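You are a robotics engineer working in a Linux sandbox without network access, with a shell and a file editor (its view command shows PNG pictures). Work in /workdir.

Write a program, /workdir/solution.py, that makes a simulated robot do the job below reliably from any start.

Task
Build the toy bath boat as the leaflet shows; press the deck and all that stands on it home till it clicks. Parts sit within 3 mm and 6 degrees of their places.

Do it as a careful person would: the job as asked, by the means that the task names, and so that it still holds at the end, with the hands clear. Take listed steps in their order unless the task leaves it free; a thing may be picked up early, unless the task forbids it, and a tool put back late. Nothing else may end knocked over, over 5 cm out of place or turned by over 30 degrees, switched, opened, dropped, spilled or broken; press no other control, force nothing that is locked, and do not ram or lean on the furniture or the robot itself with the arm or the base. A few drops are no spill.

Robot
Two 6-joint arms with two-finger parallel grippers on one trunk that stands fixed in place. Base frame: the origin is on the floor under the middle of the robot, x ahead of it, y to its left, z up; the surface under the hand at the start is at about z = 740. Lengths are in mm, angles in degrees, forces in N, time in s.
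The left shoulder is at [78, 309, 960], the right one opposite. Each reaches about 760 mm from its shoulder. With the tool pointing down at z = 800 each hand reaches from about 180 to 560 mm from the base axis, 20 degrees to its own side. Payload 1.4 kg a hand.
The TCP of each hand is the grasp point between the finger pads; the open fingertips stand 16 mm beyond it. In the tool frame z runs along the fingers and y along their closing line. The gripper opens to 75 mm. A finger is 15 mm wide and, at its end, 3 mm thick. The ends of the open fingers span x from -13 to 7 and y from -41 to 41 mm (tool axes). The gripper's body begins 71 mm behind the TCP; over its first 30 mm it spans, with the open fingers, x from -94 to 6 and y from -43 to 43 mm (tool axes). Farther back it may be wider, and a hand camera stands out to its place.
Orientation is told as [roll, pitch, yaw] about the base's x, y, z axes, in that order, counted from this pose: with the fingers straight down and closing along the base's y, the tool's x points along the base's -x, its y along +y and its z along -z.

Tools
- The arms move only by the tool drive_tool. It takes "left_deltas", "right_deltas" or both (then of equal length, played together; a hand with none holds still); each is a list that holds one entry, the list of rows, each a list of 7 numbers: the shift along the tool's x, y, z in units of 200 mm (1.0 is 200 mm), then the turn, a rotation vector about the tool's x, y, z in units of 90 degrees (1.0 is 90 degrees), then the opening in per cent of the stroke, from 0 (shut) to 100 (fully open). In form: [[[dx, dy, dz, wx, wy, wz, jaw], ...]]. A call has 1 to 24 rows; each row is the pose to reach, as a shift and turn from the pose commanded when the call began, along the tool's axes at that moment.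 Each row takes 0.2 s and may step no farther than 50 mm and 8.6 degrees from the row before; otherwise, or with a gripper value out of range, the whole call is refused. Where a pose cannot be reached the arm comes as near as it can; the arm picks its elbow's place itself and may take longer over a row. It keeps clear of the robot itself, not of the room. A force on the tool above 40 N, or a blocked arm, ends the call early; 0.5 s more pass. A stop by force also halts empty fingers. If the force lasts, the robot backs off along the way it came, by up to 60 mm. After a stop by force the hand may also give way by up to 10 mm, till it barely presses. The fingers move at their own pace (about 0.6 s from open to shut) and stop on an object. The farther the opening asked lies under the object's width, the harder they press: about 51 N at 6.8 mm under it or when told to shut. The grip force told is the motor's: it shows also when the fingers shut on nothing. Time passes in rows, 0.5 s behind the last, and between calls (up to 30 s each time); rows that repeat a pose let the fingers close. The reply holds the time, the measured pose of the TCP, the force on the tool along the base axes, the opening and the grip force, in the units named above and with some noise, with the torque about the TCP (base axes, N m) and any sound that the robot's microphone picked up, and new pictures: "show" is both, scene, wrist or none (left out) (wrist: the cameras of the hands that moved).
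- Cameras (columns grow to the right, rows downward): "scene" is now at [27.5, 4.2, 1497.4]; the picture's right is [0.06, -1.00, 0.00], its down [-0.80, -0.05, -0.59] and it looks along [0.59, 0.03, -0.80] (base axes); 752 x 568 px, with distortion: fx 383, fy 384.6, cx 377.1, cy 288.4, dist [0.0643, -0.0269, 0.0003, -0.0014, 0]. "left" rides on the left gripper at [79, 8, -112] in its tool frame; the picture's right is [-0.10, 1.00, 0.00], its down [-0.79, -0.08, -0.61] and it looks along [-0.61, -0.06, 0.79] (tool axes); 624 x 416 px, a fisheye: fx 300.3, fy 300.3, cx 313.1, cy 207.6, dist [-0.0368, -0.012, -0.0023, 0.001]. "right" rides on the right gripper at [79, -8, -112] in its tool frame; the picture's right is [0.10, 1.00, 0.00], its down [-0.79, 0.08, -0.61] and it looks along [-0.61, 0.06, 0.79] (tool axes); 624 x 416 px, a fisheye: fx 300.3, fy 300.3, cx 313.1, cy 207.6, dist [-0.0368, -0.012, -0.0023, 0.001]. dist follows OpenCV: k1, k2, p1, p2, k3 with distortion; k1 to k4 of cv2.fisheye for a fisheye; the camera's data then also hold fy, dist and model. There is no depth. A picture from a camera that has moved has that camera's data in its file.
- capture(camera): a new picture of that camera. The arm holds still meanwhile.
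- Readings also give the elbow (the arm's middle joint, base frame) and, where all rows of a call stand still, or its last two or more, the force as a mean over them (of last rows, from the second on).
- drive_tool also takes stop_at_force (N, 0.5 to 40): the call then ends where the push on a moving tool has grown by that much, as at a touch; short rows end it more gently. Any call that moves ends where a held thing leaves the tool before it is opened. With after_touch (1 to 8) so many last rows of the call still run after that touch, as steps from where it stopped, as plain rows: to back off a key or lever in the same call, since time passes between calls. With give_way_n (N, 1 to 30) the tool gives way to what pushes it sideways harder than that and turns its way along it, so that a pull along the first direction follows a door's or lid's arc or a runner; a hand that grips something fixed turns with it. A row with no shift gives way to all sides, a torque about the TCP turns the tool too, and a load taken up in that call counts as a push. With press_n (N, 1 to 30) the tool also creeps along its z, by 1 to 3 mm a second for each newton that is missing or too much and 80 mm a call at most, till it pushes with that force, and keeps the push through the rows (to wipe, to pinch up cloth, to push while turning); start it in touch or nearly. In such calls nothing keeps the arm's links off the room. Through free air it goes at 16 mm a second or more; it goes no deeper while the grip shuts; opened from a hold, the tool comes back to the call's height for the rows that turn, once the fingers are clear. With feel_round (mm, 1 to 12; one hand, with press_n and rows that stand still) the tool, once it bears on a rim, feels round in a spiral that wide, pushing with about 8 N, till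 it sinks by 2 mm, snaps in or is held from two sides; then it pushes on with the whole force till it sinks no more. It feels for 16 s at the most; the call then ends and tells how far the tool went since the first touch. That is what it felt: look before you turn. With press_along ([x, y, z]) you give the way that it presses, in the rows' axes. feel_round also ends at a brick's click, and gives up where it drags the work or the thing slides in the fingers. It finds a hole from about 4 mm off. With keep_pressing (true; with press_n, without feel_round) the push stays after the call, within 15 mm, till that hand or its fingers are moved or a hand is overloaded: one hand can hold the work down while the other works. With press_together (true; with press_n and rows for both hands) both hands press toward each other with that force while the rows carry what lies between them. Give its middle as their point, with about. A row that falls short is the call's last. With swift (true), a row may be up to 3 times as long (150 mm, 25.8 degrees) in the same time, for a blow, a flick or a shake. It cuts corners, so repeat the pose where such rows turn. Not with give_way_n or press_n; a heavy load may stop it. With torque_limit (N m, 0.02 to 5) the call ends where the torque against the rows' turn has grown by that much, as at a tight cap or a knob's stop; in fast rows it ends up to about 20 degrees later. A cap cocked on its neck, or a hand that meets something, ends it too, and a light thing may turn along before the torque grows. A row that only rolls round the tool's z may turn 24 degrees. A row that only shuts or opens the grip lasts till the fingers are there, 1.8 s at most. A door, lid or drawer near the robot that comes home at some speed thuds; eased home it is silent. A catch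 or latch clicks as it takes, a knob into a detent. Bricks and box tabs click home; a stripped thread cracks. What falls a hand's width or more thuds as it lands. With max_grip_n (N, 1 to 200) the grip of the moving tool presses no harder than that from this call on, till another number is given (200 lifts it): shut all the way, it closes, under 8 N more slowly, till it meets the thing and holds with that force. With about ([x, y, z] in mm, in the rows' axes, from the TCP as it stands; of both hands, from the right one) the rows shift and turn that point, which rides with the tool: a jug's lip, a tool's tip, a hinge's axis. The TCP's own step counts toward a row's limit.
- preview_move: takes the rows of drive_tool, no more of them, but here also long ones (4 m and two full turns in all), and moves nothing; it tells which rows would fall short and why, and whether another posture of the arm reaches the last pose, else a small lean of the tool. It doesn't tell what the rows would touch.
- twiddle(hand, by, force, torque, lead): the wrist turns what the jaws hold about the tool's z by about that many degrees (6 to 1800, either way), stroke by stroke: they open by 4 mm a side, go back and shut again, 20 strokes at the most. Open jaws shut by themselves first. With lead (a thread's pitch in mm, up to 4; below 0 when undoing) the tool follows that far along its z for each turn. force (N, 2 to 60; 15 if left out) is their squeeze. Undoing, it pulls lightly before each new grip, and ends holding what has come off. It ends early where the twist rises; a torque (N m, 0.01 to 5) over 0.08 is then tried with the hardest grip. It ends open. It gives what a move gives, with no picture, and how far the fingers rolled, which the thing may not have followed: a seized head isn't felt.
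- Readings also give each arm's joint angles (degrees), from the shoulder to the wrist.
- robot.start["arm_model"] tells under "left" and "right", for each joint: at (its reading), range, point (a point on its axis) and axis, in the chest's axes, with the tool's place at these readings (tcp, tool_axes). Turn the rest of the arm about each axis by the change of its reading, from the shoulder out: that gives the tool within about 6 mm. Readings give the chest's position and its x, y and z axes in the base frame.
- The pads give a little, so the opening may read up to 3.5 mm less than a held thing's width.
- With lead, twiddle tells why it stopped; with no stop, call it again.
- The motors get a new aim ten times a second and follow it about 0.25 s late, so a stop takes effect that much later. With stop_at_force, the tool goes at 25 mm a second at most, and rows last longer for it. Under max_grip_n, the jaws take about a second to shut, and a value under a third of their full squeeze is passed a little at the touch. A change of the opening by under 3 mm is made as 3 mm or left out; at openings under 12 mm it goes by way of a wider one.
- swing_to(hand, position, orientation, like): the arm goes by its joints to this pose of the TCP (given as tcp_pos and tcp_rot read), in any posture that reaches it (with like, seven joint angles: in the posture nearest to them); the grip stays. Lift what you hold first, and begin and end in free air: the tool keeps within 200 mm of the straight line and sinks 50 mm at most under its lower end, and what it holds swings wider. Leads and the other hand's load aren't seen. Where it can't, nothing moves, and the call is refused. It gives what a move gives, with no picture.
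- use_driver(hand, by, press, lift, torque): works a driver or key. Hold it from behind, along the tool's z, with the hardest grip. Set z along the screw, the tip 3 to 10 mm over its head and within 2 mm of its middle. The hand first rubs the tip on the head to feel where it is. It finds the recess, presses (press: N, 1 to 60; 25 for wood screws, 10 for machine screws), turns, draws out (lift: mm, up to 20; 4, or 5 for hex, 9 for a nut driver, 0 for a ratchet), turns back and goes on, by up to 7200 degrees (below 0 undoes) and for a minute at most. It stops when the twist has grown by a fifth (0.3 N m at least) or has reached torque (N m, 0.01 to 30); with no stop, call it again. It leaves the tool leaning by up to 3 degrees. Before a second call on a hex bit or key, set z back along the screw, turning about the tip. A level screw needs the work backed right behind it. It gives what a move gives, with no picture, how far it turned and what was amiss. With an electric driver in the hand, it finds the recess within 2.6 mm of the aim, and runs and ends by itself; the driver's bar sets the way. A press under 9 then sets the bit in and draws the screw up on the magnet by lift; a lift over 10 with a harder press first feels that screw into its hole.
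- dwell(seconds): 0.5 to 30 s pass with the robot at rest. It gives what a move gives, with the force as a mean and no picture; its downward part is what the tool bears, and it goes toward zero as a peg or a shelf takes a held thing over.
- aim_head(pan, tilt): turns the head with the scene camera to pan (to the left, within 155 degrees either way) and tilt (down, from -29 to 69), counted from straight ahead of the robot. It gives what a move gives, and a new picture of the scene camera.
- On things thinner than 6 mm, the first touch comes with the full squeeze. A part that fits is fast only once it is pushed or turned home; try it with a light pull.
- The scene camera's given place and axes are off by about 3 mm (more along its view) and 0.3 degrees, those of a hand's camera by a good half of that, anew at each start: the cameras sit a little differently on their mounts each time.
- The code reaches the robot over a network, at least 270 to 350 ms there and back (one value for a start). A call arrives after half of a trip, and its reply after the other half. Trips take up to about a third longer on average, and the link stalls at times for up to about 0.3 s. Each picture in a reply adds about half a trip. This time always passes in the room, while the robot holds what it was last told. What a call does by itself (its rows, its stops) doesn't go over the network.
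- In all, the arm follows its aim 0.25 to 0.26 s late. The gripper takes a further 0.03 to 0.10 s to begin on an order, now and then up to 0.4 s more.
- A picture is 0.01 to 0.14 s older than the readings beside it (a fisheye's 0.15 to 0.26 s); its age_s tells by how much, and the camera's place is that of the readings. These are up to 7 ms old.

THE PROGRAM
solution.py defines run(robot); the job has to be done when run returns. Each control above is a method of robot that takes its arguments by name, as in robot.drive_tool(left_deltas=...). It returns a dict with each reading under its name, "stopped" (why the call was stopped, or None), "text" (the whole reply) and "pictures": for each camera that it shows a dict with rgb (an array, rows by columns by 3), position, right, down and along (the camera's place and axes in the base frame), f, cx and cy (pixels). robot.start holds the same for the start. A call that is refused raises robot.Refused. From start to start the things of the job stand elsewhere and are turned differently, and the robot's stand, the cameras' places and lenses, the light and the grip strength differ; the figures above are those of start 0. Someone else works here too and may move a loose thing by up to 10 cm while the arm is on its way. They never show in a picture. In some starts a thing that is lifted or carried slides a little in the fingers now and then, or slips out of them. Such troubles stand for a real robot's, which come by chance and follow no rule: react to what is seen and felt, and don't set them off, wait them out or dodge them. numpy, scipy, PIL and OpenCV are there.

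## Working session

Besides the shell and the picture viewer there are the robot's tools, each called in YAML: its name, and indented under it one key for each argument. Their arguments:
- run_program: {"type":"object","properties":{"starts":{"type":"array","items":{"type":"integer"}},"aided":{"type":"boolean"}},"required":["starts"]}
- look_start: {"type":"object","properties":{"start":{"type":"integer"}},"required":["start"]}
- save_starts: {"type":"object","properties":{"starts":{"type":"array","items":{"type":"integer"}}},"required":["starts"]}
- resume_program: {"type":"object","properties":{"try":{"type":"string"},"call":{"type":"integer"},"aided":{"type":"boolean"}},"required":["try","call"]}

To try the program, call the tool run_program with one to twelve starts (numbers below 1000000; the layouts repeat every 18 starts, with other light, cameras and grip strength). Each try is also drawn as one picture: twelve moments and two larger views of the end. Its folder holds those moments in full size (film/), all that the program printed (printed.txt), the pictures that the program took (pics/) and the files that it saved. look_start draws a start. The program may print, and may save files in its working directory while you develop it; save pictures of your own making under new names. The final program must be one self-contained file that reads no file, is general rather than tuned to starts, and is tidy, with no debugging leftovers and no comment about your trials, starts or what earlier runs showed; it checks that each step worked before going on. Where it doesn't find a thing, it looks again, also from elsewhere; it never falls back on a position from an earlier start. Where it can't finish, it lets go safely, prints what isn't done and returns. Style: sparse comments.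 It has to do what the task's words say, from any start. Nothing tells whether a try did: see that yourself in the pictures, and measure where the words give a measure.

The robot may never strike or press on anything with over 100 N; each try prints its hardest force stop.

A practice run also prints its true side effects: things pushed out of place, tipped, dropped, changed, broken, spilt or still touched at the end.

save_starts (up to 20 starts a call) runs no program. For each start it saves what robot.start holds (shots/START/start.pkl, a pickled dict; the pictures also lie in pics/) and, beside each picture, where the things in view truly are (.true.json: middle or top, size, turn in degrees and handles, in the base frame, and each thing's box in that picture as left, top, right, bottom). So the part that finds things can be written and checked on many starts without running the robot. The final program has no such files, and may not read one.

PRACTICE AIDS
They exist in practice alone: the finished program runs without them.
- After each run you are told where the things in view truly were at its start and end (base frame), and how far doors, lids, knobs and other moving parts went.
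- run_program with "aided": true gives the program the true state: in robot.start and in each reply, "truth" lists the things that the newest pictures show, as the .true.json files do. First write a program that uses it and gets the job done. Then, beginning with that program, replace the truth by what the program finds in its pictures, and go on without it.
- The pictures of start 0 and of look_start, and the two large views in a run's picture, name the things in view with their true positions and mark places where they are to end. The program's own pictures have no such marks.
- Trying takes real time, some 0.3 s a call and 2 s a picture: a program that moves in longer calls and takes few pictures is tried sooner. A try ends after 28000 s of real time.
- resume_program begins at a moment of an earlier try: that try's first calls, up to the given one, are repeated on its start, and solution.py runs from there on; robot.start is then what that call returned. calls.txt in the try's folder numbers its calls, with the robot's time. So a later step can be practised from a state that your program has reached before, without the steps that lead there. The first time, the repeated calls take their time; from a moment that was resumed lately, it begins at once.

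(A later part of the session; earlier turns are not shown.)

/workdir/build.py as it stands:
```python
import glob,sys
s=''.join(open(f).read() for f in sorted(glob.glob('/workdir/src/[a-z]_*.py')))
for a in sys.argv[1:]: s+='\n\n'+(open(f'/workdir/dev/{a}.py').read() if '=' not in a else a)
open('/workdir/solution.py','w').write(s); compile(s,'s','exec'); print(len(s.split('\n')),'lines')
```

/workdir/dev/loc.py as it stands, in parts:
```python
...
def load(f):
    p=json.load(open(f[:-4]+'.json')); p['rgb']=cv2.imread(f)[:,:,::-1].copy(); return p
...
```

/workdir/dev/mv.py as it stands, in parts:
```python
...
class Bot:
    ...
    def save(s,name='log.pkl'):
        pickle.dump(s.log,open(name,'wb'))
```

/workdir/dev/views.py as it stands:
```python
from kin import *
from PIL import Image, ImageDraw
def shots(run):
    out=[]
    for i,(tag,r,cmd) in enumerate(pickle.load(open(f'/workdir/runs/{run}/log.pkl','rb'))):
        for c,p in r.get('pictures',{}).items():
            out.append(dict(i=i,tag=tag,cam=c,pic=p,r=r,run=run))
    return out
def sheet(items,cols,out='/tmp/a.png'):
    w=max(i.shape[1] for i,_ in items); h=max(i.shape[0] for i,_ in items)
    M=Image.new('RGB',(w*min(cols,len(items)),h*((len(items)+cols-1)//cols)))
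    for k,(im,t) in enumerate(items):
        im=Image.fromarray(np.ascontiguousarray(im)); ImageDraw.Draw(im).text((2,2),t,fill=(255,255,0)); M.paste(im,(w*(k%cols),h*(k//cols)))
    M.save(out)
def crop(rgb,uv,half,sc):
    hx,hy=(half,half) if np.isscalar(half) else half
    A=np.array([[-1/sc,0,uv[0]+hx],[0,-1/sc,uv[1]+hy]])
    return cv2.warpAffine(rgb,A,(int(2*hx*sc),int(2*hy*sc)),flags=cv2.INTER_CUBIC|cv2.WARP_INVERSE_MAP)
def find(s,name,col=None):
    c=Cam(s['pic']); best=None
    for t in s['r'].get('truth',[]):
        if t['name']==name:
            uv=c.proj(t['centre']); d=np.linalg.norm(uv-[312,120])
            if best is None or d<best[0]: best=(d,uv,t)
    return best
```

run_program:
  starts: [200,201,202,203,204,205,206,207,208,209,210,211]
  aided: false

```text
start 200: the program ran to its end; ended at 1959 s after 1203 calls; force stops 0; side effects: none; picture: runs/024_start200/film.png
truly, at the start (base frame, mm): red boat hull middle [363.0, 205.0, 760.0], turned -178.0 degrees; steel ballast block middle [477.0, 332.0, 749.0], turned 56.0 degrees; green paddle axle middle [455.0, 533.0, 765.0], turned -8.0 degrees; orange life ring middle [651.0, 315.0, 744.0], turned -92.0 degrees; orange life ring middle [449.0, 625.0, 744.0], turned 142.0 degrees; beige boat deck middle [569.0, 248.0, 757.0], turned -91.0 degrees; black bollard middle [502.0, 393.0, 748.0], turned -59.0 degrees; black bollard middle [421.0, 310.0, 748.0], turned 154.0 degrees; white cabin middle [440.0, 107.0, 758.0], turned 12.0 degrees; blue wheelhouse middle [720.0, 255.0, 753.0], turned 35.0 degrees; red roof middle [643.0, 223.0, 749.0], turned -20.0 degrees; green beacon middle [358.0, -56.0, 749.0], turned -49.0 degrees; white mast middle [546.0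, 5.0, 795.0], turned -103.0 degrees; blue pennant middle [631.0, -41.0, 744.0], turned -145.0 degrees; yellow smokestack middle [335.0, 124.0, 749.0], turned -103.0 degrees; yellow smokestack middle [447.0, -35.0, 749.0], turned 158.0 degrees
truly, at the end (base frame, mm): red boat hull middle [325.0, 2.0, 760.0], turned -180.0 degrees; green paddle axle middle [339.0, 1.0, 769.0], turned 180.0 degrees; orange life ring middle [404.0, 2.0, 800.0], turned 44.0 degrees; beige boat deck middle [325.0, 2.0, 790.0], turned 180.0 degrees; black bollard middle [283.0, 18.0, 794.0], turned 27.0 degrees; black bollard middle [283.0, -14.0, 794.0], turned -149.0 degrees; white cabin middle [342.0, 2.0, 804.0], turned 180.0 degrees; blue wheelhouse middle [318.0, 2.0, 830.0], turned 180.0 degrees; red roof middle [318.0, 2.0, 850.0], turned 0.0 degrees; green beacon middle [318.0, 2.0, 860.0], turned -115.0 degrees; white mast middle [253.0, 2.0, 831.0], turned -69.0 degrees; blue pennant middle [267.0, 2.0, 877.0], turned 180.0 degrees; yellow smokestack middle [370.0, 2.0, 834.0], turned 122.0 degrees; yellow smokestack middle [346.0, 2.0, 834.0], turned -176.0 degrees
Setback: the right arm stopped: stopped in row 13 (right hand): the held thing left the tool; the commanded pose is now the measured one
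The boat is built.

start 201: the program ran to its end; ended at 2394 s after 1374 calls; force stops 0; side effects: none; picture: runs/024_start201/film.png
truly, at the start (base frame, mm): red boat hull middle [353.0, 207.0, 760.0], turned -160.0 degrees; steel ballast block middle [507.0, 556.0, 749.0], turned 69.0 degrees; green paddle axle middle [508.0, 414.0, 765.0], turned -129.0 degrees; orange life ring middle [680.0, 62.0, 744.0], turned 81.0 degrees; orange life ring middle [425.0, 493.0, 744.0], turned 93.0 degrees; beige boat deck middle [515.0, 73.0, 757.0], turned -96.0 degrees; black bollard middle [566.0, 228.0, 748.0], turned 45.0 degrees; black bollard middle [439.0, 308.0, 748.0], turned 149.0 degrees; white cabin middle [405.0, -8.0, 758.0], turned -80.0 degrees; blue wheelhouse middle [503.0, -111.0, 753.0], turned 85.0 degrees; red roof middle [624.0, 195.0, 749.0], turned 91.0 degrees; green beacon middle [581.0, -264.0, 749.0], turned -166.0 degrees; white mast middle [608.0, -76.0, 795.0], turned -81.0 degrees; blue pennant middle [470.0, -245.0, 744.0], turned -74.0 degrees; yellow smokestack middle [758.0, 71.0, 749.0], turned 42.0 degrees; yellow smokestack middle [425.0, -124.0, 749.0], turned 16.0 degrees
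truly, at the end (base frame, mm): red boat hull middle [328.0, -4.0, 760.0], turned 180.0 degrees; green paddle axle middle [343.0, -4.0, 769.0], turned 180.0 degrees; orange life ring middle [408.0, -4.0, 791.0], turned -117.0 degrees; orange life ring middle [408.0, -4.0, 800.0], turned -164.0 degrees; beige boat deck middle [328.0, -4.0, 790.0], turned 180.0 degrees; black bollard middle [287.0, 12.0, 794.0], turned -52.0 degrees; black bollard middle [287.0, -20.0, 794.0], turned -125.0 degrees; white cabin middle [346.0, -4.0, 804.0], turned 180.0 degrees; blue wheelhouse middle [322.0, -4.0, 830.0], turned 180.0 degrees; red roof middle [322.0, -4.0, 850.0], turned -1.0 degrees; green beacon middle [322.0, -4.0, 860.0], turned 92.0 degrees; white mast middle [257.0, -4.0, 831.0], turned 66.0 degrees; blue pennant middle [470.0, -236.0, 750.0], turned -148.0 degrees; yellow smokestack middle [350.0, -4.0, 834.0], turned -106.0 degrees; yellow smokestack middle [374.0, -4.0, 834.0], turned -163.0 degrees
Setback: the ring is not where it was
Setback: the mast is not where it was
Setback: the pennant is not where it seemed
Setback: the pennant is not where it seemed
Setback: the pennant is not where it seemed
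Setback: the pennant is not where it seemed
Setback: the pennant is not where it seemed
Setback: the pennant is not where it seemed
Not fitted: pennant

start 202: the program ran to its end; ended at 1957 s after 1187 calls; force stops 0; side effects: none; picture: runs/024_start202/film.png
truly, at the start (base frame, mm): red boat hull middle [549.0, 84.0, 760.0], turned -91.0 degrees; steel ballast block middle [415.0, 5.0, 749.0], turned 28.0 degrees; green paddle axle middle [426.0, 514.0, 765.0], turned -62.0 degrees; orange life ring middle [341.0, 194.0, 744.0], turned -147.0 degrees; orange life ring middle [372.0, 330.0, 744.0], turned -131.0 degrees; beige boat deck middle [722.0, 280.0, 757.0], turned -21.0 degrees; black bollard middle [454.0, 147.0, 748.0], turned -129.0 degrees; black bollard middle [673.0, 161.0, 748.0], turned -158.0 degrees; white cabin middle [307.0, -13.0, 758.0], turned 28.0 degrees; blue wheelhouse middle [688.0, 21.0, 753.0], turned 3.0 degrees; red roof middle [390.0, -135.0, 749.0], turned 121.0 degrees; green beacon middle [593.0, -222.0, 749.0], turned 105.0 degrees; white mast middle [577.0, -86.0, 795.0], turned -53.0 degrees; blue pennant middle [675.0, -179.0, 744.0], turned 25.0 degrees; yellow smokestack middle [568.0, -282.0, 749.0], turned -56.0 degrees; yellow smokestack middle [381.0, -308.0, 749.0], turned -165.0 degrees
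truly, at the end (base frame, mm): red boat hull middle [328.0, -6.0, 760.0], turned 176.0 degrees; green paddle axle middle [342.0, -7.0, 769.0], turned 176.0 degrees; orange life ring middle [407.0, -12.0, 800.0], turned -28.0 degrees; beige boat deck middle [328.0, -6.0, 790.0], turned 176.0 degrees; black bollard middle [286.0, -20.0, 794.0], turned -19.0 degrees; black bollard middle [288.0, 12.0, 794.0], turned -5.0 degrees; white cabin middle [346.0, -8.0, 804.0], turned 176.0 degrees; blue wheelhouse middle [322.0, -6.0, 830.0], turned 176.0 degrees; red roof middle [322.0, -6.0, 850.0], turned 176.0 degrees; green beacon middle [322.0, -6.0, 860.0], turned -19.0 degrees; white mast middle [257.0, -2.0, 831.0], turned -53.0 degrees; blue pennant middle [271.0, -2.0, 877.0], turned 176.0 degrees; yellow smokestack middle [350.0, -8.0, 834.0], turned 169.0 degrees; yellow smokestack middle [374.0, -10.0, 834.0], turned -174.0 degrees
Setback: the hull is not where it was
The boat is built.

start 203: the program ran to its end; ended at 1849 s after 1162 calls; force stops 0; side effects: none; picture: runs/024_start203/film.png
truly, at the start (base frame, mm): red boat hull middle [675.0, -60.0, 760.0], turned -48.0 degrees; steel ballast block middle [509.0, -48.0, 749.0], turned -10.0 degrees; green paddle axle middle [378.0, 288.0, 765.0], turned 15.0 degrees; orange life ring middle [525.0, 152.0, 744.0], turned -10.0 degrees; orange life ring middle [554.0, 225.0, 744.0], turned 102.0 degrees; beige boat deck middle [412.0, -9.0, 757.0], turned -93.0 degrees; black bollard middle [468.0, 159.0, 748.0], turned -146.0 degrees; black bollard middle [563.0, 67.0, 748.0], turned 133.0 degrees; white cabin middle [426.0, -235.0, 758.0], turned -151.0 degrees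; blue wheelhouse middle [445.0, -397.0, 753.0], turned -69.0 degrees; red roof middle [496.0, -110.0, 749.0], turned -68.0 degrees; green beacon middle [534.0, -253.0, 749.0], turned 53.0 degrees; white mast middle [688.0, -269.0, 795.0], turned -101.0 degrees; blue pennant middle [528.0, -434.0, 744.0], turned -10.0 degrees; yellow smokestack middle [613.0, -195.0, 749.0], turned -40.0 degrees; yellow smokestack middle [523.0, -338.0, 749.0], turned 86.0 degrees
truly, at the end (base frame, mm): red boat hull middle [322.0, -3.0, 760.0], turned 180.0 degrees; green paddle axle middle [337.0, -4.0, 769.0], turned 0.0 degrees; orange life ring middle [402.0, -3.0, 791.0], turned 150.0 degrees; orange life ring middle [402.0, -4.0, 800.0], turned 56.0 degrees; beige boat deck middle [322.0, -3.0, 790.0], turned 180.0 degrees; black bollard middle [281.0, -19.0, 794.0], turned -34.0 degrees; black bollard middle [281.0, 13.0, 794.0], turned -42.0 degrees; white cabin middle [340.0, -3.0, 804.0], turned 180.0 degrees; blue wheelhouse middle [316.0, -3.0, 830.0], turned -180.0 degrees; red roof middle [316.0, -3.0, 850.0], turned 1.0 degrees; green beacon middle [316.0, -3.0, 860.0], turned 144.0 degrees; white mast middle [251.0, -3.0, 831.0], turned -74.0 degrees; blue pennant middle [265.0, -3.0, 877.0], turned -180.0 degrees; yellow smokestack middle [368.0, -4.0, 834.0], turned -162.0 degrees; yellow smokestack middle [344.0, -3.0, 834.0], turned -174.0 degrees
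The boat is built.

start 204: the program ran to its end; ended at 1808 s after 1188 calls; force stops 0; side effects: none; picture: runs/024_start204/film.png
truly, at the start (base frame, mm): red boat hull middle [314.0, -145.0, 760.0], turned 87.0 degrees; steel ballast block middle [563.0, 158.0, 749.0], turned -163.0 degrees; green paddle axle middle [609.0, 321.0, 765.0], turned 77.0 degrees; orange life ring middle [458.0, 78.0, 744.0], turned -24.0 degrees; orange life ring middle [657.0, -8.0, 744.0], turned -71.0 degrees; beige boat deck middle [564.0, -57.0, 757.0], turned -104.0 degrees; black bollard middle [323.0, 321.0, 748.0], turned 122.0 degrees; black bollard middle [430.0, -29.0, 748.0], turned 21.0 degrees; white cabin middle [301.0, -375.0, 758.0], turned -93.0 degrees; blue wheelhouse middle [658.0, -133.0, 753.0], turned 73.0 degrees; red roof middle [381.0, -41.0, 749.0], turned 4.0 degrees; green beacon middle [275.0, -292.0, 749.0], turned 157.0 degrees; white mast middle [621.0, -234.0, 795.0], turned -81.0 degrees; blue pennant middle [499.0, -334.0, 744.0], turned 160.0 degrees; yellow smokestack middle [393.0, -271.0, 749.0], turned 45.0 degrees; yellow smokestack middle [628.0, -400.0, 749.0], turned 21.0 degrees
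truly, at the end (base frame, mm): red boat hull middle [323.0, -8.0, 760.0], turned 178.0 degrees; green paddle axle middle [337.0, -9.0, 769.0], turned -2.0 degrees; orange life ring middle [402.0, -12.0, 800.0], turned 1.0 degrees; beige boat deck middle [323.0, -8.0, 790.0], turned 178.0 degrees; black bollard middle [282.0, 10.0, 794.0], turned 117.0 degrees; black bollard middle [281.0, -22.0, 794.0], turned 105.0 degrees; white cabin middle [340.0, -9.0, 804.0], turned 177.0 degrees; blue wheelhouse middle [316.0, -8.0, 830.0], turned 177.0 degrees; red roof middle [316.0, -8.0, 850.0], turned -2.0 degrees; green beacon middle [316.0, -8.0, 860.0], turned 146.0 degrees; white mast middle [251.0, -5.0, 831.0], turned -47.0 degrees; blue pennant middle [265.0, -6.0, 877.0], turned 178.0 degrees; yellow smokestack middle [368.0, -10.0, 834.0], turned -173.0 degrees; yellow smokestack middle [344.0, -9.0, 834.0], turned 152.0 degrees
Setback: the ballast is not where it was
The boat is built.

start 205: the program ran to its end; ended at 1806 s after 1126 calls; force stops 0; side effects: none; picture: runs/024_start205/film.png
truly, at the start (base frame, mm): red boat hull middle [520.0, -193.0, 760.0], turned -1.0 degrees; steel ballast block middle [296.0, 35.0, 749.0], turned -89.0 degrees; green paddle axle middle [289.0, 329.0, 765.0], turned -7.0 degrees; orange life ring middle [598.0, 59.0, 744.0], turned -140.0 degrees; orange life ring middle [400.0, -24.0, 744.0], turned -145.0 degrees; beige boat deck middle [566.0, -51.0, 757.0], turned -161.0 degrees; black bollard middle [402.0, 85.0, 748.0], turned 17.0 degrees; black bollard middle [534.0, 76.0, 748.0], turned 84.0 degrees; white cabin middle [331.0, -243.0, 758.0], turned -32.0 degrees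; blue wheelhouse middle [330.0, -43.0, 753.0], turned 87.0 degrees; red roof middle [316.0, -408.0, 749.0], turned -117.0 degrees; green beacon middle [440.0, -528.0, 749.0], turned -44.0 degrees; white mast middle [594.0, -312.0, 795.0], turned -93.0 degrees; blue pennant middle [526.0, -370.0, 744.0], turned 173.0 degrees; yellow smokestack middle [350.0, -484.0, 749.0], turned -55.0 degrees; yellow smokestack middle [437.0, -279.0, 749.0], turned 99.0 degrees
truly, at the end (base frame, mm): red boat hull middle [323.0, -3.0, 760.0], turned 179.0 degrees; green paddle axle middle [337.0, -4.0, 769.0], turned 179.0 degrees; orange life ring middle [403.0, -5.0, 800.0], turned 20.0 degrees; beige boat deck middle [323.0, -3.0, 790.0], turned 179.0 degrees; black bollard middle [282.0, -19.0, 794.0], turned 134.0 degrees; black bollard middle [282.0, 13.0, 794.0], turned -149.0 degrees; white cabin middle [341.0, -3.0, 804.0], turned 179.0 degrees; blue wheelhouse middle [317.0, -3.0, 830.0], turned 179.0 degrees; red roof middle [317.0, -3.0, 850.0], turned 179.0 degrees; green beacon middle [317.0, -3.0, 860.0], turned 74.0 degrees; white mast middle [252.0, -2.0, 831.0], turned 153.0 degrees; blue pennant middle [266.0, -2.0, 877.0], turned 179.0 degrees; yellow smokestack middle [345.0, -4.0, 834.0], turned -165.0 degrees; yellow smokestack middle [369.0, -4.0, 834.0], turned -177.0 degrees
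Setback: the deck is not where it was
The boat is built.

start 206: the program ran to its end; ended at 1774 s after 1070 calls; force stops 0; side effects: none; picture: runs/024_start206/film.png
truly, at the start (base frame, mm): red boat hull middle [500.0, 33.0, 760.0], turned -84.0 degrees; steel ballast block middle [410.0, 165.0, 749.0], turned 172.0 degrees; green paddle axle middle [658.0, 335.0, 765.0], turned 50.0 degrees; orange life ring middle [435.0, 266.0, 744.0], turned -90.0 degrees; orange life ring middle [360.0, 347.0, 744.0], turned -139.0 degrees; beige boat deck middle [597.0, 132.0, 757.0], turned -91.0 degrees; black bollard middle [560.0, 398.0, 748.0], turned -120.0 degrees; black bollard middle [477.0, 324.0, 748.0], turned -108.0 degrees; white cabin middle [376.0, 13.0, 758.0], turned 159.0 degrees; blue wheelhouse middle [444.0, -163.0, 753.0], turned 89.0 degrees; red roof middle [419.0, -93.0, 749.0], turned -16.0 degrees; green beacon middle [660.0, 55.0, 749.0], turned -35.0 degrees; white mast middle [657.0, -84.0, 795.0], turned -123.0 degrees; blue pennant middle [288.0, -213.0, 744.0], turned 6.0 degrees; yellow smokestack middle [471.0, -263.0, 749.0], turned 126.0 degrees; yellow smokestack middle [493.0, -349.0, 749.0], turned 148.0 degrees
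truly, at the end (base frame, mm): red boat hull middle [321.0, -1.0, 760.0], turned -179.0 degrees; green paddle axle middle [336.0, -1.0, 769.0], turned 1.0 degrees; orange life ring middle [401.0, 0.0, 800.0], turned -37.0 degrees; beige boat deck middle [321.0, -1.0, 790.0], turned -179.0 degrees; black bollard middle [279.0, 14.0, 794.0], turned 130.0 degrees; black bollard middle [280.0, -18.0, 794.0], turned -21.0 degrees; white cabin middle [339.0, -1.0, 804.0], turned -179.0 degrees; blue wheelhouse middle [315.0, -2.0, 830.0], turned -179.0 degrees; red roof middle [315.0, -2.0, 850.0], turned 1.0 degrees; green beacon middle [315.0, -2.0, 860.0], turned 121.0 degrees; white mast middle [250.0, -3.0, 831.0], turned -4.0 degrees; blue pennant middle [264.0, -3.0, 877.0], turned -179.0 degrees; yellow smokestack middle [367.0, -1.0, 834.0], turned 127.0 degrees; yellow smokestack middle [343.0, -1.0, 834.0], turned -173.0 degrees
Setback: the hull is not where it was
The boat is built.

start 207: the program ran to its end; ended at 1878 s after 1180 calls; force stops 0; side effects: none; picture: runs/024_start207/film.png
truly, at the start (base frame, mm): red boat hull middle [622.0, 48.0, 760.0], turned 83.0 degrees; steel ballast block middle [542.0, 261.0, 749.0], turned -41.0 degrees; green paddle axle middle [438.0, 240.0, 765.0], turned -123.0 degrees; orange life ring middle [483.0, 378.0, 744.0], turned -89.0 degrees; orange life ring middle [242.0, 147.0, 744.0], turned 144.0 degrees; beige boat deck middle [508.0, 30.0, 757.0], turned -81.0 degrees; black bollard middle [351.0, 145.0, 748.0], turned -78.0 degrees; black bollard middle [255.0, 292.0, 748.0], turned -147.0 degrees; white cabin middle [257.0, -1.0, 758.0], turned 157.0 degrees;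 blue wheelhouse middle [378.0, 42.0, 753.0], turned 47.0 degrees; red roof middle [237.0, -107.0, 749.0], turned -107.0 degrees; green beacon middle [731.0, -286.0, 749.0], turned 74.0 degrees; white mast middle [506.0, -168.0, 795.0], turned -73.0 degrees; blue pennant middle [418.0, -303.0, 744.0], turned 58.0 degrees; yellow smokestack middle [348.0, -65.0, 749.0], turned 160.0 degrees; yellow smokestack middle [406.0, -11.0, 749.0], turned 11.0 degrees
truly, at the end (base frame, mm): red boat hull middle [324.0, -2.0, 760.0], turned -178.0 degrees; green paddle axle middle [338.0, -2.0, 769.0], turned -179.0 degrees; orange life ring middle [403.0, 0.0, 800.0], turned 44.0 degrees; beige boat deck middle [324.0, -2.0, 790.0], turned -178.0 degrees; black bollard middle [283.0, -19.0, 794.0], turned 37.0 degrees; black bollard middle [282.0, 13.0, 794.0], turned 164.0 degrees; white cabin middle [341.0, -1.0, 804.0], turned -178.0 degrees; blue wheelhouse middle [317.0, -2.0, 830.0], turned -178.0 degrees; red roof middle [317.0, -2.0, 850.0], turned -178.0 degrees; green beacon middle [317.0, -2.0, 860.0], turned -126.0 degrees; white mast middle [252.0, -4.0, 831.0], turned 173.0 degrees; blue pennant middle [266.0, -3.0, 877.0], turned -177.0 degrees; yellow smokestack middle [369.0, 0.0, 834.0], turned -162.0 degrees; yellow smokestack middle [345.0, -1.0, 834.0], turned 75.0 degrees
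The boat is built.

start 208: the program ran to its end; ended at 1791 s after 1088 calls; force stops 0; side effects: none; picture: runs/024_start208/film.png
truly, at the start (base frame, mm): red boat hull middle [299.0, -169.0, 760.0], turned 133.0 degrees; steel ballast block middle [289.0, 103.0, 749.0], turned 87.0 degrees; green paddle axle middle [627.0, 194.0, 765.0], turned 102.0 degrees; orange life ring middle [448.0, 169.0, 744.0], turned 176.0 degrees; orange life ring middle [481.0, 75.0, 744.0], turned 150.0 degrees; beige boat deck middle [560.0, -74.0, 757.0], turned -31.0 degrees; black bollard middle [564.0, 65.0, 748.0], turned 135.0 degrees; black bollard middle [328.0, 174.0, 748.0], turned -80.0 degrees; white cabin middle [264.0, -480.0, 758.0], turned 162.0 degrees; blue wheelhouse middle [514.0, -219.0, 753.0], turned -176.0 degrees; red roof middle [334.0, -405.0, 749.0], turned 124.0 degrees; green beacon middle [368.0, -293.0, 749.0], turned -82.0 degrees; white mast middle [417.0, -367.0, 795.0], turned -58.0 degrees; blue pennant middle [555.0, -298.0, 744.0], turned -7.0 degrees; yellow smokestack middle [494.0, -280.0, 749.0], turned -94.0 degrees; yellow smokestack middle [443.0, -239.0, 749.0], turned 54.0 degrees
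truly, at the end (base frame, mm): red boat hull middle [323.0, -4.0, 760.0], turned 178.0 degrees; green paddle axle middle [337.0, -5.0, 769.0], turned 178.0 degrees; orange life ring middle [402.0, -8.0, 800.0], turned -34.0 degrees; beige boat deck middle [323.0, -4.0, 790.0], turned 178.0 degrees; black bollard middle [282.0, 13.0, 794.0], turned -51.0 degrees; black bollard middle [281.0, -19.0, 794.0], turned -12.0 degrees; white cabin middle [340.0, -5.0, 804.0], turned 178.0 degrees; blue wheelhouse middle [316.0, -4.0, 830.0], turned 178.0 degrees; red roof middle [316.0, -4.0, 850.0], turned 178.0 degrees; green beacon middle [316.0, -4.0, 860.0], turned -77.0 degrees; white mast middle [251.0, -2.0, 831.0], turned 0.0 degrees; blue pennant middle [265.0, -2.0, 877.0], turned 178.0 degrees; yellow smokestack middle [344.0, -5.0, 834.0], turned -176.0 degrees; yellow smokestack middle [368.0, -6.0, 834.0], turned -166.0 degrees; peg board middle [436.0, -401.0, 750.0], turned -57.0 degrees
Setback: the bollard is not where it seemed
The boat is built.

start 209: the program ran to its end; ended at 1715 s after 1062 calls; force stops 0; side effects: none; picture: runs/024_start209/film.png
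truly, at the start (base frame, mm): red boat hull middle [463.0, 33.0, 760.0], turned -93.0 degrees; steel ballast block middle [360.0, 85.0, 749.0], turned 120.0 degrees; green paddle axle middle [673.0, 21.0, 765.0], turned -130.0 degrees; orange life ring middle [334.0, 306.0, 744.0], turned 9.0 degrees; orange life ring middle [557.0, 299.0, 744.0], turned 119.0 degrees; beige boat deck middle [554.0, 82.0, 757.0], turned -86.0 degrees; black bollard middle [411.0, 237.0, 748.0], turned -168.0 degrees; black bollard middle [310.0, 93.0, 748.0], turned 116.0 degrees; white cabin middle [309.0, -63.0, 758.0], turned -46.0 degrees; blue wheelhouse middle [465.0, 216.0, 753.0], turned 149.0 degrees; red roof middle [410.0, -138.0, 749.0], turned 161.0 degrees; green beacon middle [367.0, -316.0, 749.0], turned -77.0 degrees; white mast middle [604.0, -132.0, 795.0], turned -70.0 degrees; blue pennant middle [509.0, -227.0, 744.0], turned 30.0 degrees; yellow smokestack middle [335.0, -266.0, 749.0], turned 109.0 degrees; yellow smokestack middle [466.0, -148.0, 749.0], turned 112.0 degrees
truly, at the end (base frame, mm): red boat hull middle [326.0, 3.0, 760.0], turned 178.0 degrees; green paddle axle middle [341.0, 2.0, 769.0], turned 178.0 degrees; orange life ring middle [406.0, -1.0, 800.0], turned -96.0 degrees; beige boat deck middle [326.0, 3.0, 790.0], turned 178.0 degrees; black bollard middle [286.0, 21.0, 794.0], turned -69.0 degrees; black bollard middle [284.0, -11.0, 794.0], turned -120.0 degrees; white cabin middle [344.0, 3.0, 804.0], turned 178.0 degrees; blue wheelhouse middle [320.0, 4.0, 830.0], turned 178.0 degrees; red roof middle [320.0, 4.0, 850.0], turned 178.0 degrees; green beacon middle [320.0, 4.0, 860.0], turned -24.0 degrees; white mast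 middle [255.0, 6.0, 831.0], turned -106.0 degrees; blue pennant middle [269.0, 6.0, 877.0], turned 178.0 degrees; yellow smokestack middle [348.0, 2.0, 834.0], turned -172.0 degrees; yellow smokestack middle [372.0, 1.0, 834.0], turned -172.0 degrees
The boat is built.

start 210: the program ran to its end; ended at 1924 s after 1217 calls; force stops 0; side effects: none; picture: runs/024_start210/film.png
truly, at the start (base frame, mm): red boat hull middle [406.0, 270.0, 760.0], turned 40.0 degrees; steel ballast block middle [478.0, 575.0, 749.0], turned -33.0 degrees; green paddle axle middle [632.0, 677.0, 765.0], turned 149.0 degrees; orange life ring middle [613.0, 423.0, 744.0], turned 101.0 degrees; orange life ring middle [623.0, 486.0, 744.0], turned 107.0 degrees; beige boat deck middle [603.0, 274.0, 757.0], turned 85.0 degrees; black bollard middle [415.0, 463.0, 748.0], turned 17.0 degrees; black bollard middle [487.0, 409.0, 748.0], turned 124.0 degrees; white cabin middle [707.0, 213.0, 758.0], turned -95.0 degrees; blue wheelhouse middle [535.0, -159.0, 753.0], turned 33.0 degrees; red roof middle [505.0, 19.0, 749.0], turned -14.0 degrees; green beacon middle [524.0, 85.0, 749.0], turned 100.0 degrees; white mast middle [678.0, 56.0, 795.0], turned -99.0 degrees; blue pennant middle [476.0, -157.0, 744.0], turned 117.0 degrees; yellow smokestack middle [564.0, 121.0, 749.0], turned -4.0 degrees; yellow smokestack middle [328.0, 106.0, 749.0], turned -144.0 degrees
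truly, at the end (base frame, mm): red boat hull middle [322.0, -5.0, 760.0], turned 178.0 degrees; green paddle axle middle [337.0, -7.0, 769.0], turned -1.0 degrees; orange life ring middle [401.0, -9.0, 800.0], turned -99.0 degrees; beige boat deck middle [322.0, -5.0, 790.0], turned 178.0 degrees; black bollard middle [281.0, 12.0, 794.0], turned 85.0 degrees; black bollard middle [280.0, -20.0, 794.0], turned -169.0 degrees; white cabin middle [340.0, -6.0, 804.0], turned 178.0 degrees; blue wheelhouse middle [316.0, -5.0, 830.0], turned 178.0 degrees; red roof middle [316.0, -5.0, 850.0], turned -2.0 degrees; green beacon middle [316.0, -5.0, 860.0], turned 24.0 degrees; white mast middle [251.0, -3.0, 831.0], turned -63.0 degrees; blue pennant middle [265.0, -3.0, 877.0], turned 178.0 degrees; yellow smokestack middle [344.0, -6.0, 834.0], turned -4.0 degrees; yellow smokestack middle [368.0, -7.0, 834.0], turned 176.0 degrees
The boat is built.

start 211: the program ran to its end; ended at 1805 s after 1166 calls; force stops 0; side effects: none; picture: runs/024_start211/film.png
truly, at the start (base frame, mm): red boat hull middle [425.0, -68.0, 760.0], turned -90.0 degrees; steel ballast block middle [416.0, 95.0, 749.0], turned 146.0 degrees; green paddle axle middle [505.0, 184.0, 765.0], turned -85.0 degrees; orange life ring middle [392.0, 255.0, 744.0], turned 131.0 degrees; orange life ring middle [293.0, -77.0, 744.0], turned 90.0 degrees; beige boat deck middle [500.0, -53.0, 757.0], turned -90.0 degrees; black bollard middle [341.0, 402.0, 748.0], turned -159.0 degrees; black bollard middle [318.0, 58.0, 748.0], turned 10.0 degrees; white cabin middle [278.0, -171.0, 758.0], turned -98.0 degrees; blue wheelhouse middle [383.0, -210.0, 753.0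], turned 12.0 degrees; red roof middle [590.0, -452.0, 749.0], turned -86.0 degrees; green beacon middle [215.0, -129.0, 749.0], turned 130.0 degrees; white mast middle [498.0, -296.0, 795.0], turned -77.0 degrees; blue pennant middle [616.0, -80.0, 744.0], turned -51.0 degrees; yellow smokestack middle [586.0, 67.0, 749.0], turned -49.0 degrees; yellow smokestack middle [399.0, -317.0, 749.0], turned -147.0 degrees
truly, at the end (base frame, mm): red boat hull middle [320.0, -2.0, 760.0], turned 180.0 degrees; green paddle axle middle [335.0, -2.0, 769.0], turned -180.0 degrees; orange life ring middle [399.0, -2.0, 800.0], turned -46.0 degrees; beige boat deck middle [320.0, -2.0, 790.0], turned 180.0 degrees; black bollard middle [279.0, 14.0, 794.0], turned -122.0 degrees; black bollard middle [278.0, -18.0, 794.0], turned 111.0 degrees; white cabin middle [338.0, -2.0, 804.0], turned 180.0 degrees; blue wheelhouse middle [314.0, -2.0, 830.0], turned -180.0 degrees; red roof middle [314.0, -2.0, 850.0], turned 0.0 degrees; green beacon middle [314.0, -2.0, 860.0], turned 78.0 degrees; white mast middle [249.0, -2.0, 831.0], turned 17.0 degrees; blue pennant middle [262.0, -1.0, 877.0], turned -180.0 degrees; yellow smokestack middle [366.0, -2.0, 834.0], turned 166.0 degrees; yellow smokestack middle [342.0, -2.0, 834.0], turned 143.0 degrees; peg board middle [507.0, -335.0, 750.0], turned -78.0 degrees
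The boat is built.
```

```bash
cd /workdir; ls runs/024_start201/pics/*.png | sed 's/.*\///' | sort -n | tail -40 | tr '\n' ' '; cat runs/024_start201/pics/$(ls runs/024_start201/pics | grep json | sort -n | tail -2 | head -1)
```

```text
1342_left.png 1345_right.png 1347_right.png 1349_right.png 1352_left.png 1354_left.png 1356_left.png 1358_left.png 1361_right.png 1363_right.png 1365_right.png 1368_left.png 1371_right.png 1372_right.png 1374_right.png 1377_scene.png 1379_right.png 1380_right.png 1382_right.png 1385_scene.png 1387_left.png 1389_left.png 1392_right.png 1394_right.png 1396_right.png 1399_left.png 1401_left.png 1403_left.png 1405_left.png 1408_right.png 1410_right.png 1412_right.png 1415_left.png 1418_right.png 1419_right.png 1421_right.png 1424_scene.png 1426_right.png 1427_right.png 1429_right.png {"position": [388.7, -252.5, 951.9], "right": [-0.2166, 0.976, 0.0247], "down": [0.7739, 0.1561, 0.6137], "along": [0.5951, 0.152, -0.7891], "f": 300.3, "cx": 313.1, "cy": 207.6, "fy": 300.3, "dist": [-0.0368, -0.012, -0.0023, 0.001], "model": "fisheye", "age_s": 0.189}
```

View /workdir/runs/024_start201/film.png

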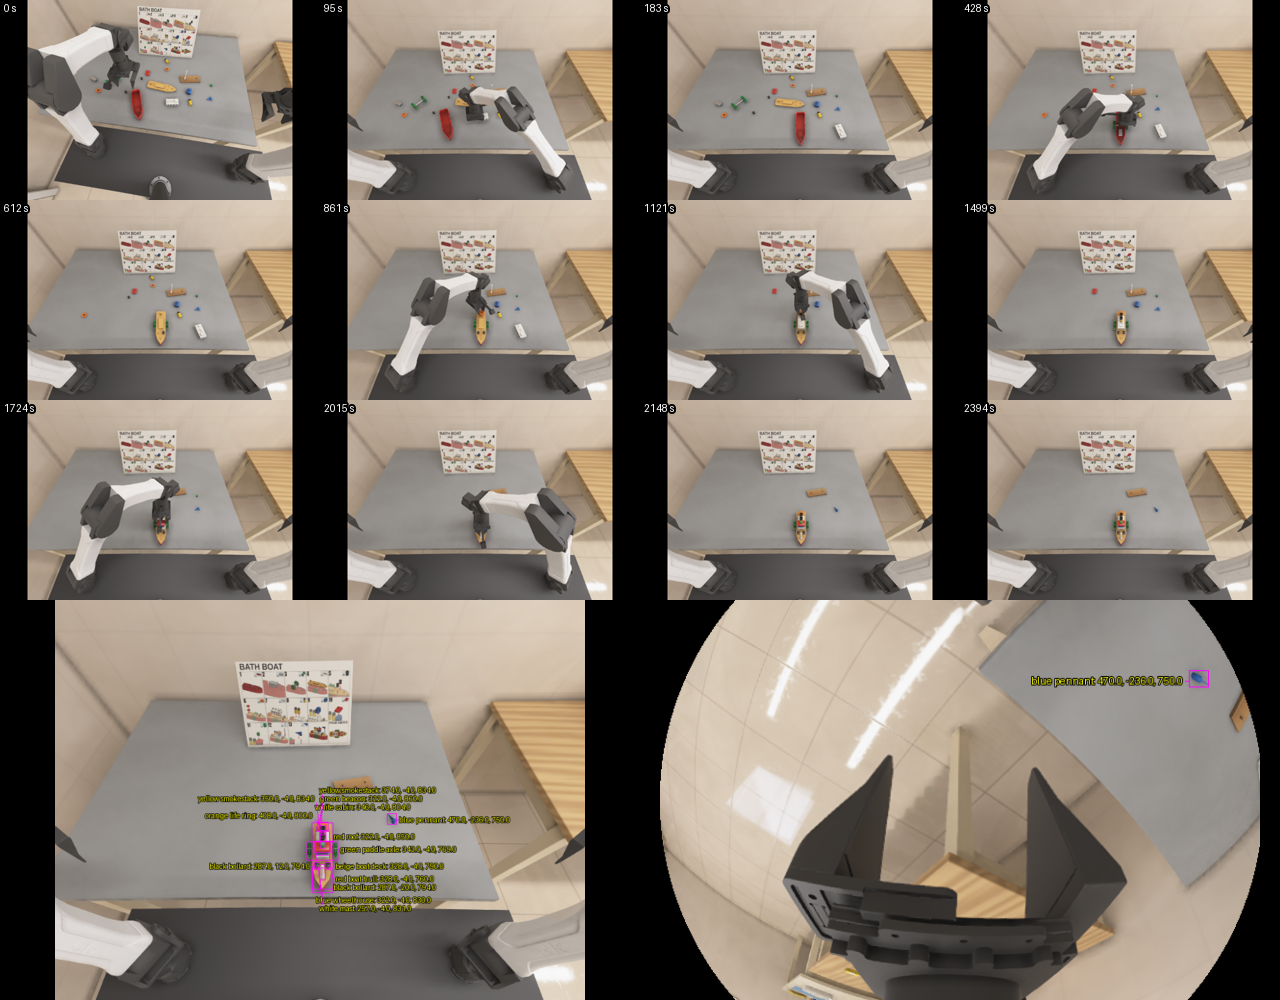

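```bash
cd /workdir/dev && ls ../runs/024_start201/pics/*.png | sed 's/.*\///' | sort -n | tail -85 | head -50 | tr '\n' ' '; cat > pics.py <<'E'
import sys,glob,json,cv2,numpy as np
from views import sheet
def pic(run,n):
    f=glob.glob(f'/workdir/runs/{run}*/pics/{int(n):03d}_*.png')[0]; d=json.load(open(f[:-3]+'json')); d['rgb']=cv2.imread(f)[:,:,::-1].copy(); d['name']=f.split('/')[-1][:-4]; return d
if __name__=='__main__':
    it=[(p['rgb'][::-1,::-1] if 'scene' not in p['name'] else p['rgb'][76:492,64:688],p['name']) for p in (pic(sys.argv[1],n) for n in sys.argv[2:])]
    sheet(it,3)
E
python pics.py 024_start201 1377 1379 1380 1382 1424 1426 1427 1429 1371
```

```text
1175_right.png 1178_right.png 1184_right.png 1187_right.png 1199_right.png 1201_right.png 1203_right.png 1205_right.png 1209_right.png 1213_scene.png 1215_left.png 1217_left.png 1220_right.png 1222_right.png 1224_right.png 1227_left.png 1229_left.png 1231_left.png 1233_left.png 1236_right.png 1238_right.png 1240_right.png 1242_right.png 1245_right.png 1252_right.png 1257_right.png 1258_right.png 1263_right.png 1283_right.png 1286_scene.png 1288_right.png 1290_right.png 1293_right.png 1306_right.png 1310_right.png 1321_right.png 1324_right.png 1325_right.png 1327_right.png 1330_scene.png 1332_right.png 1333_right.png 1335_right.png 1338_scene.png 1340_left.png 1342_left.png 1345_right.png 1347_right.png 1349_right.png 1352_left.png 
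```

View /tmp/a.png

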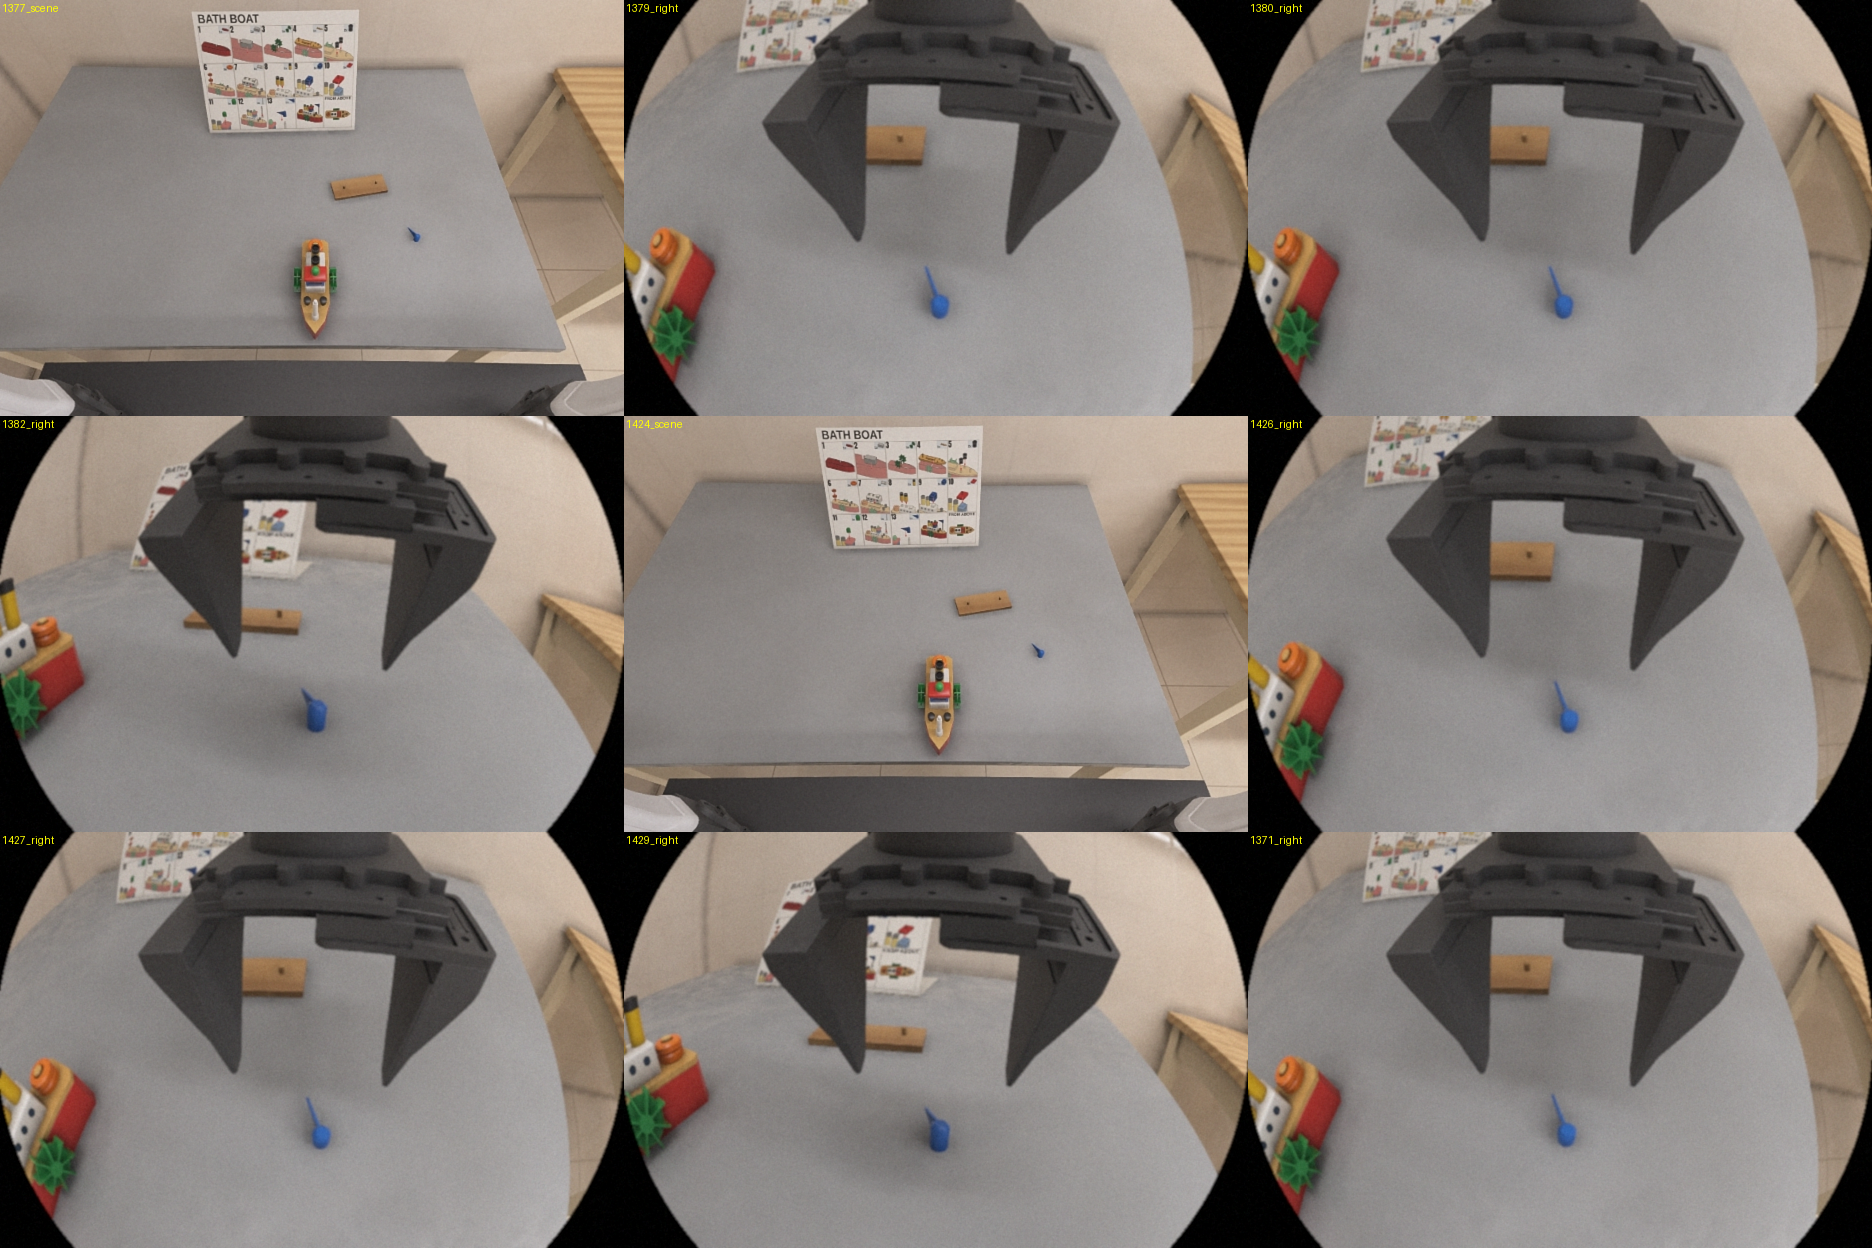

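```bash
cd /workdir/dev && python pics.py 024_start201 1203 1205 1209 1213 1240 1242 1245 1252 1257 1258 1263 1283 1288 1290 1293 1306 1310 1321 && python -c "
from PIL import Image
im=Image.open('/tmp/a.png'); im.resize((im.width*3//4,im.height*3//4)).save('/tmp/a.png')"; cd .. && python build.py spy
```

```text
2194 lines
```

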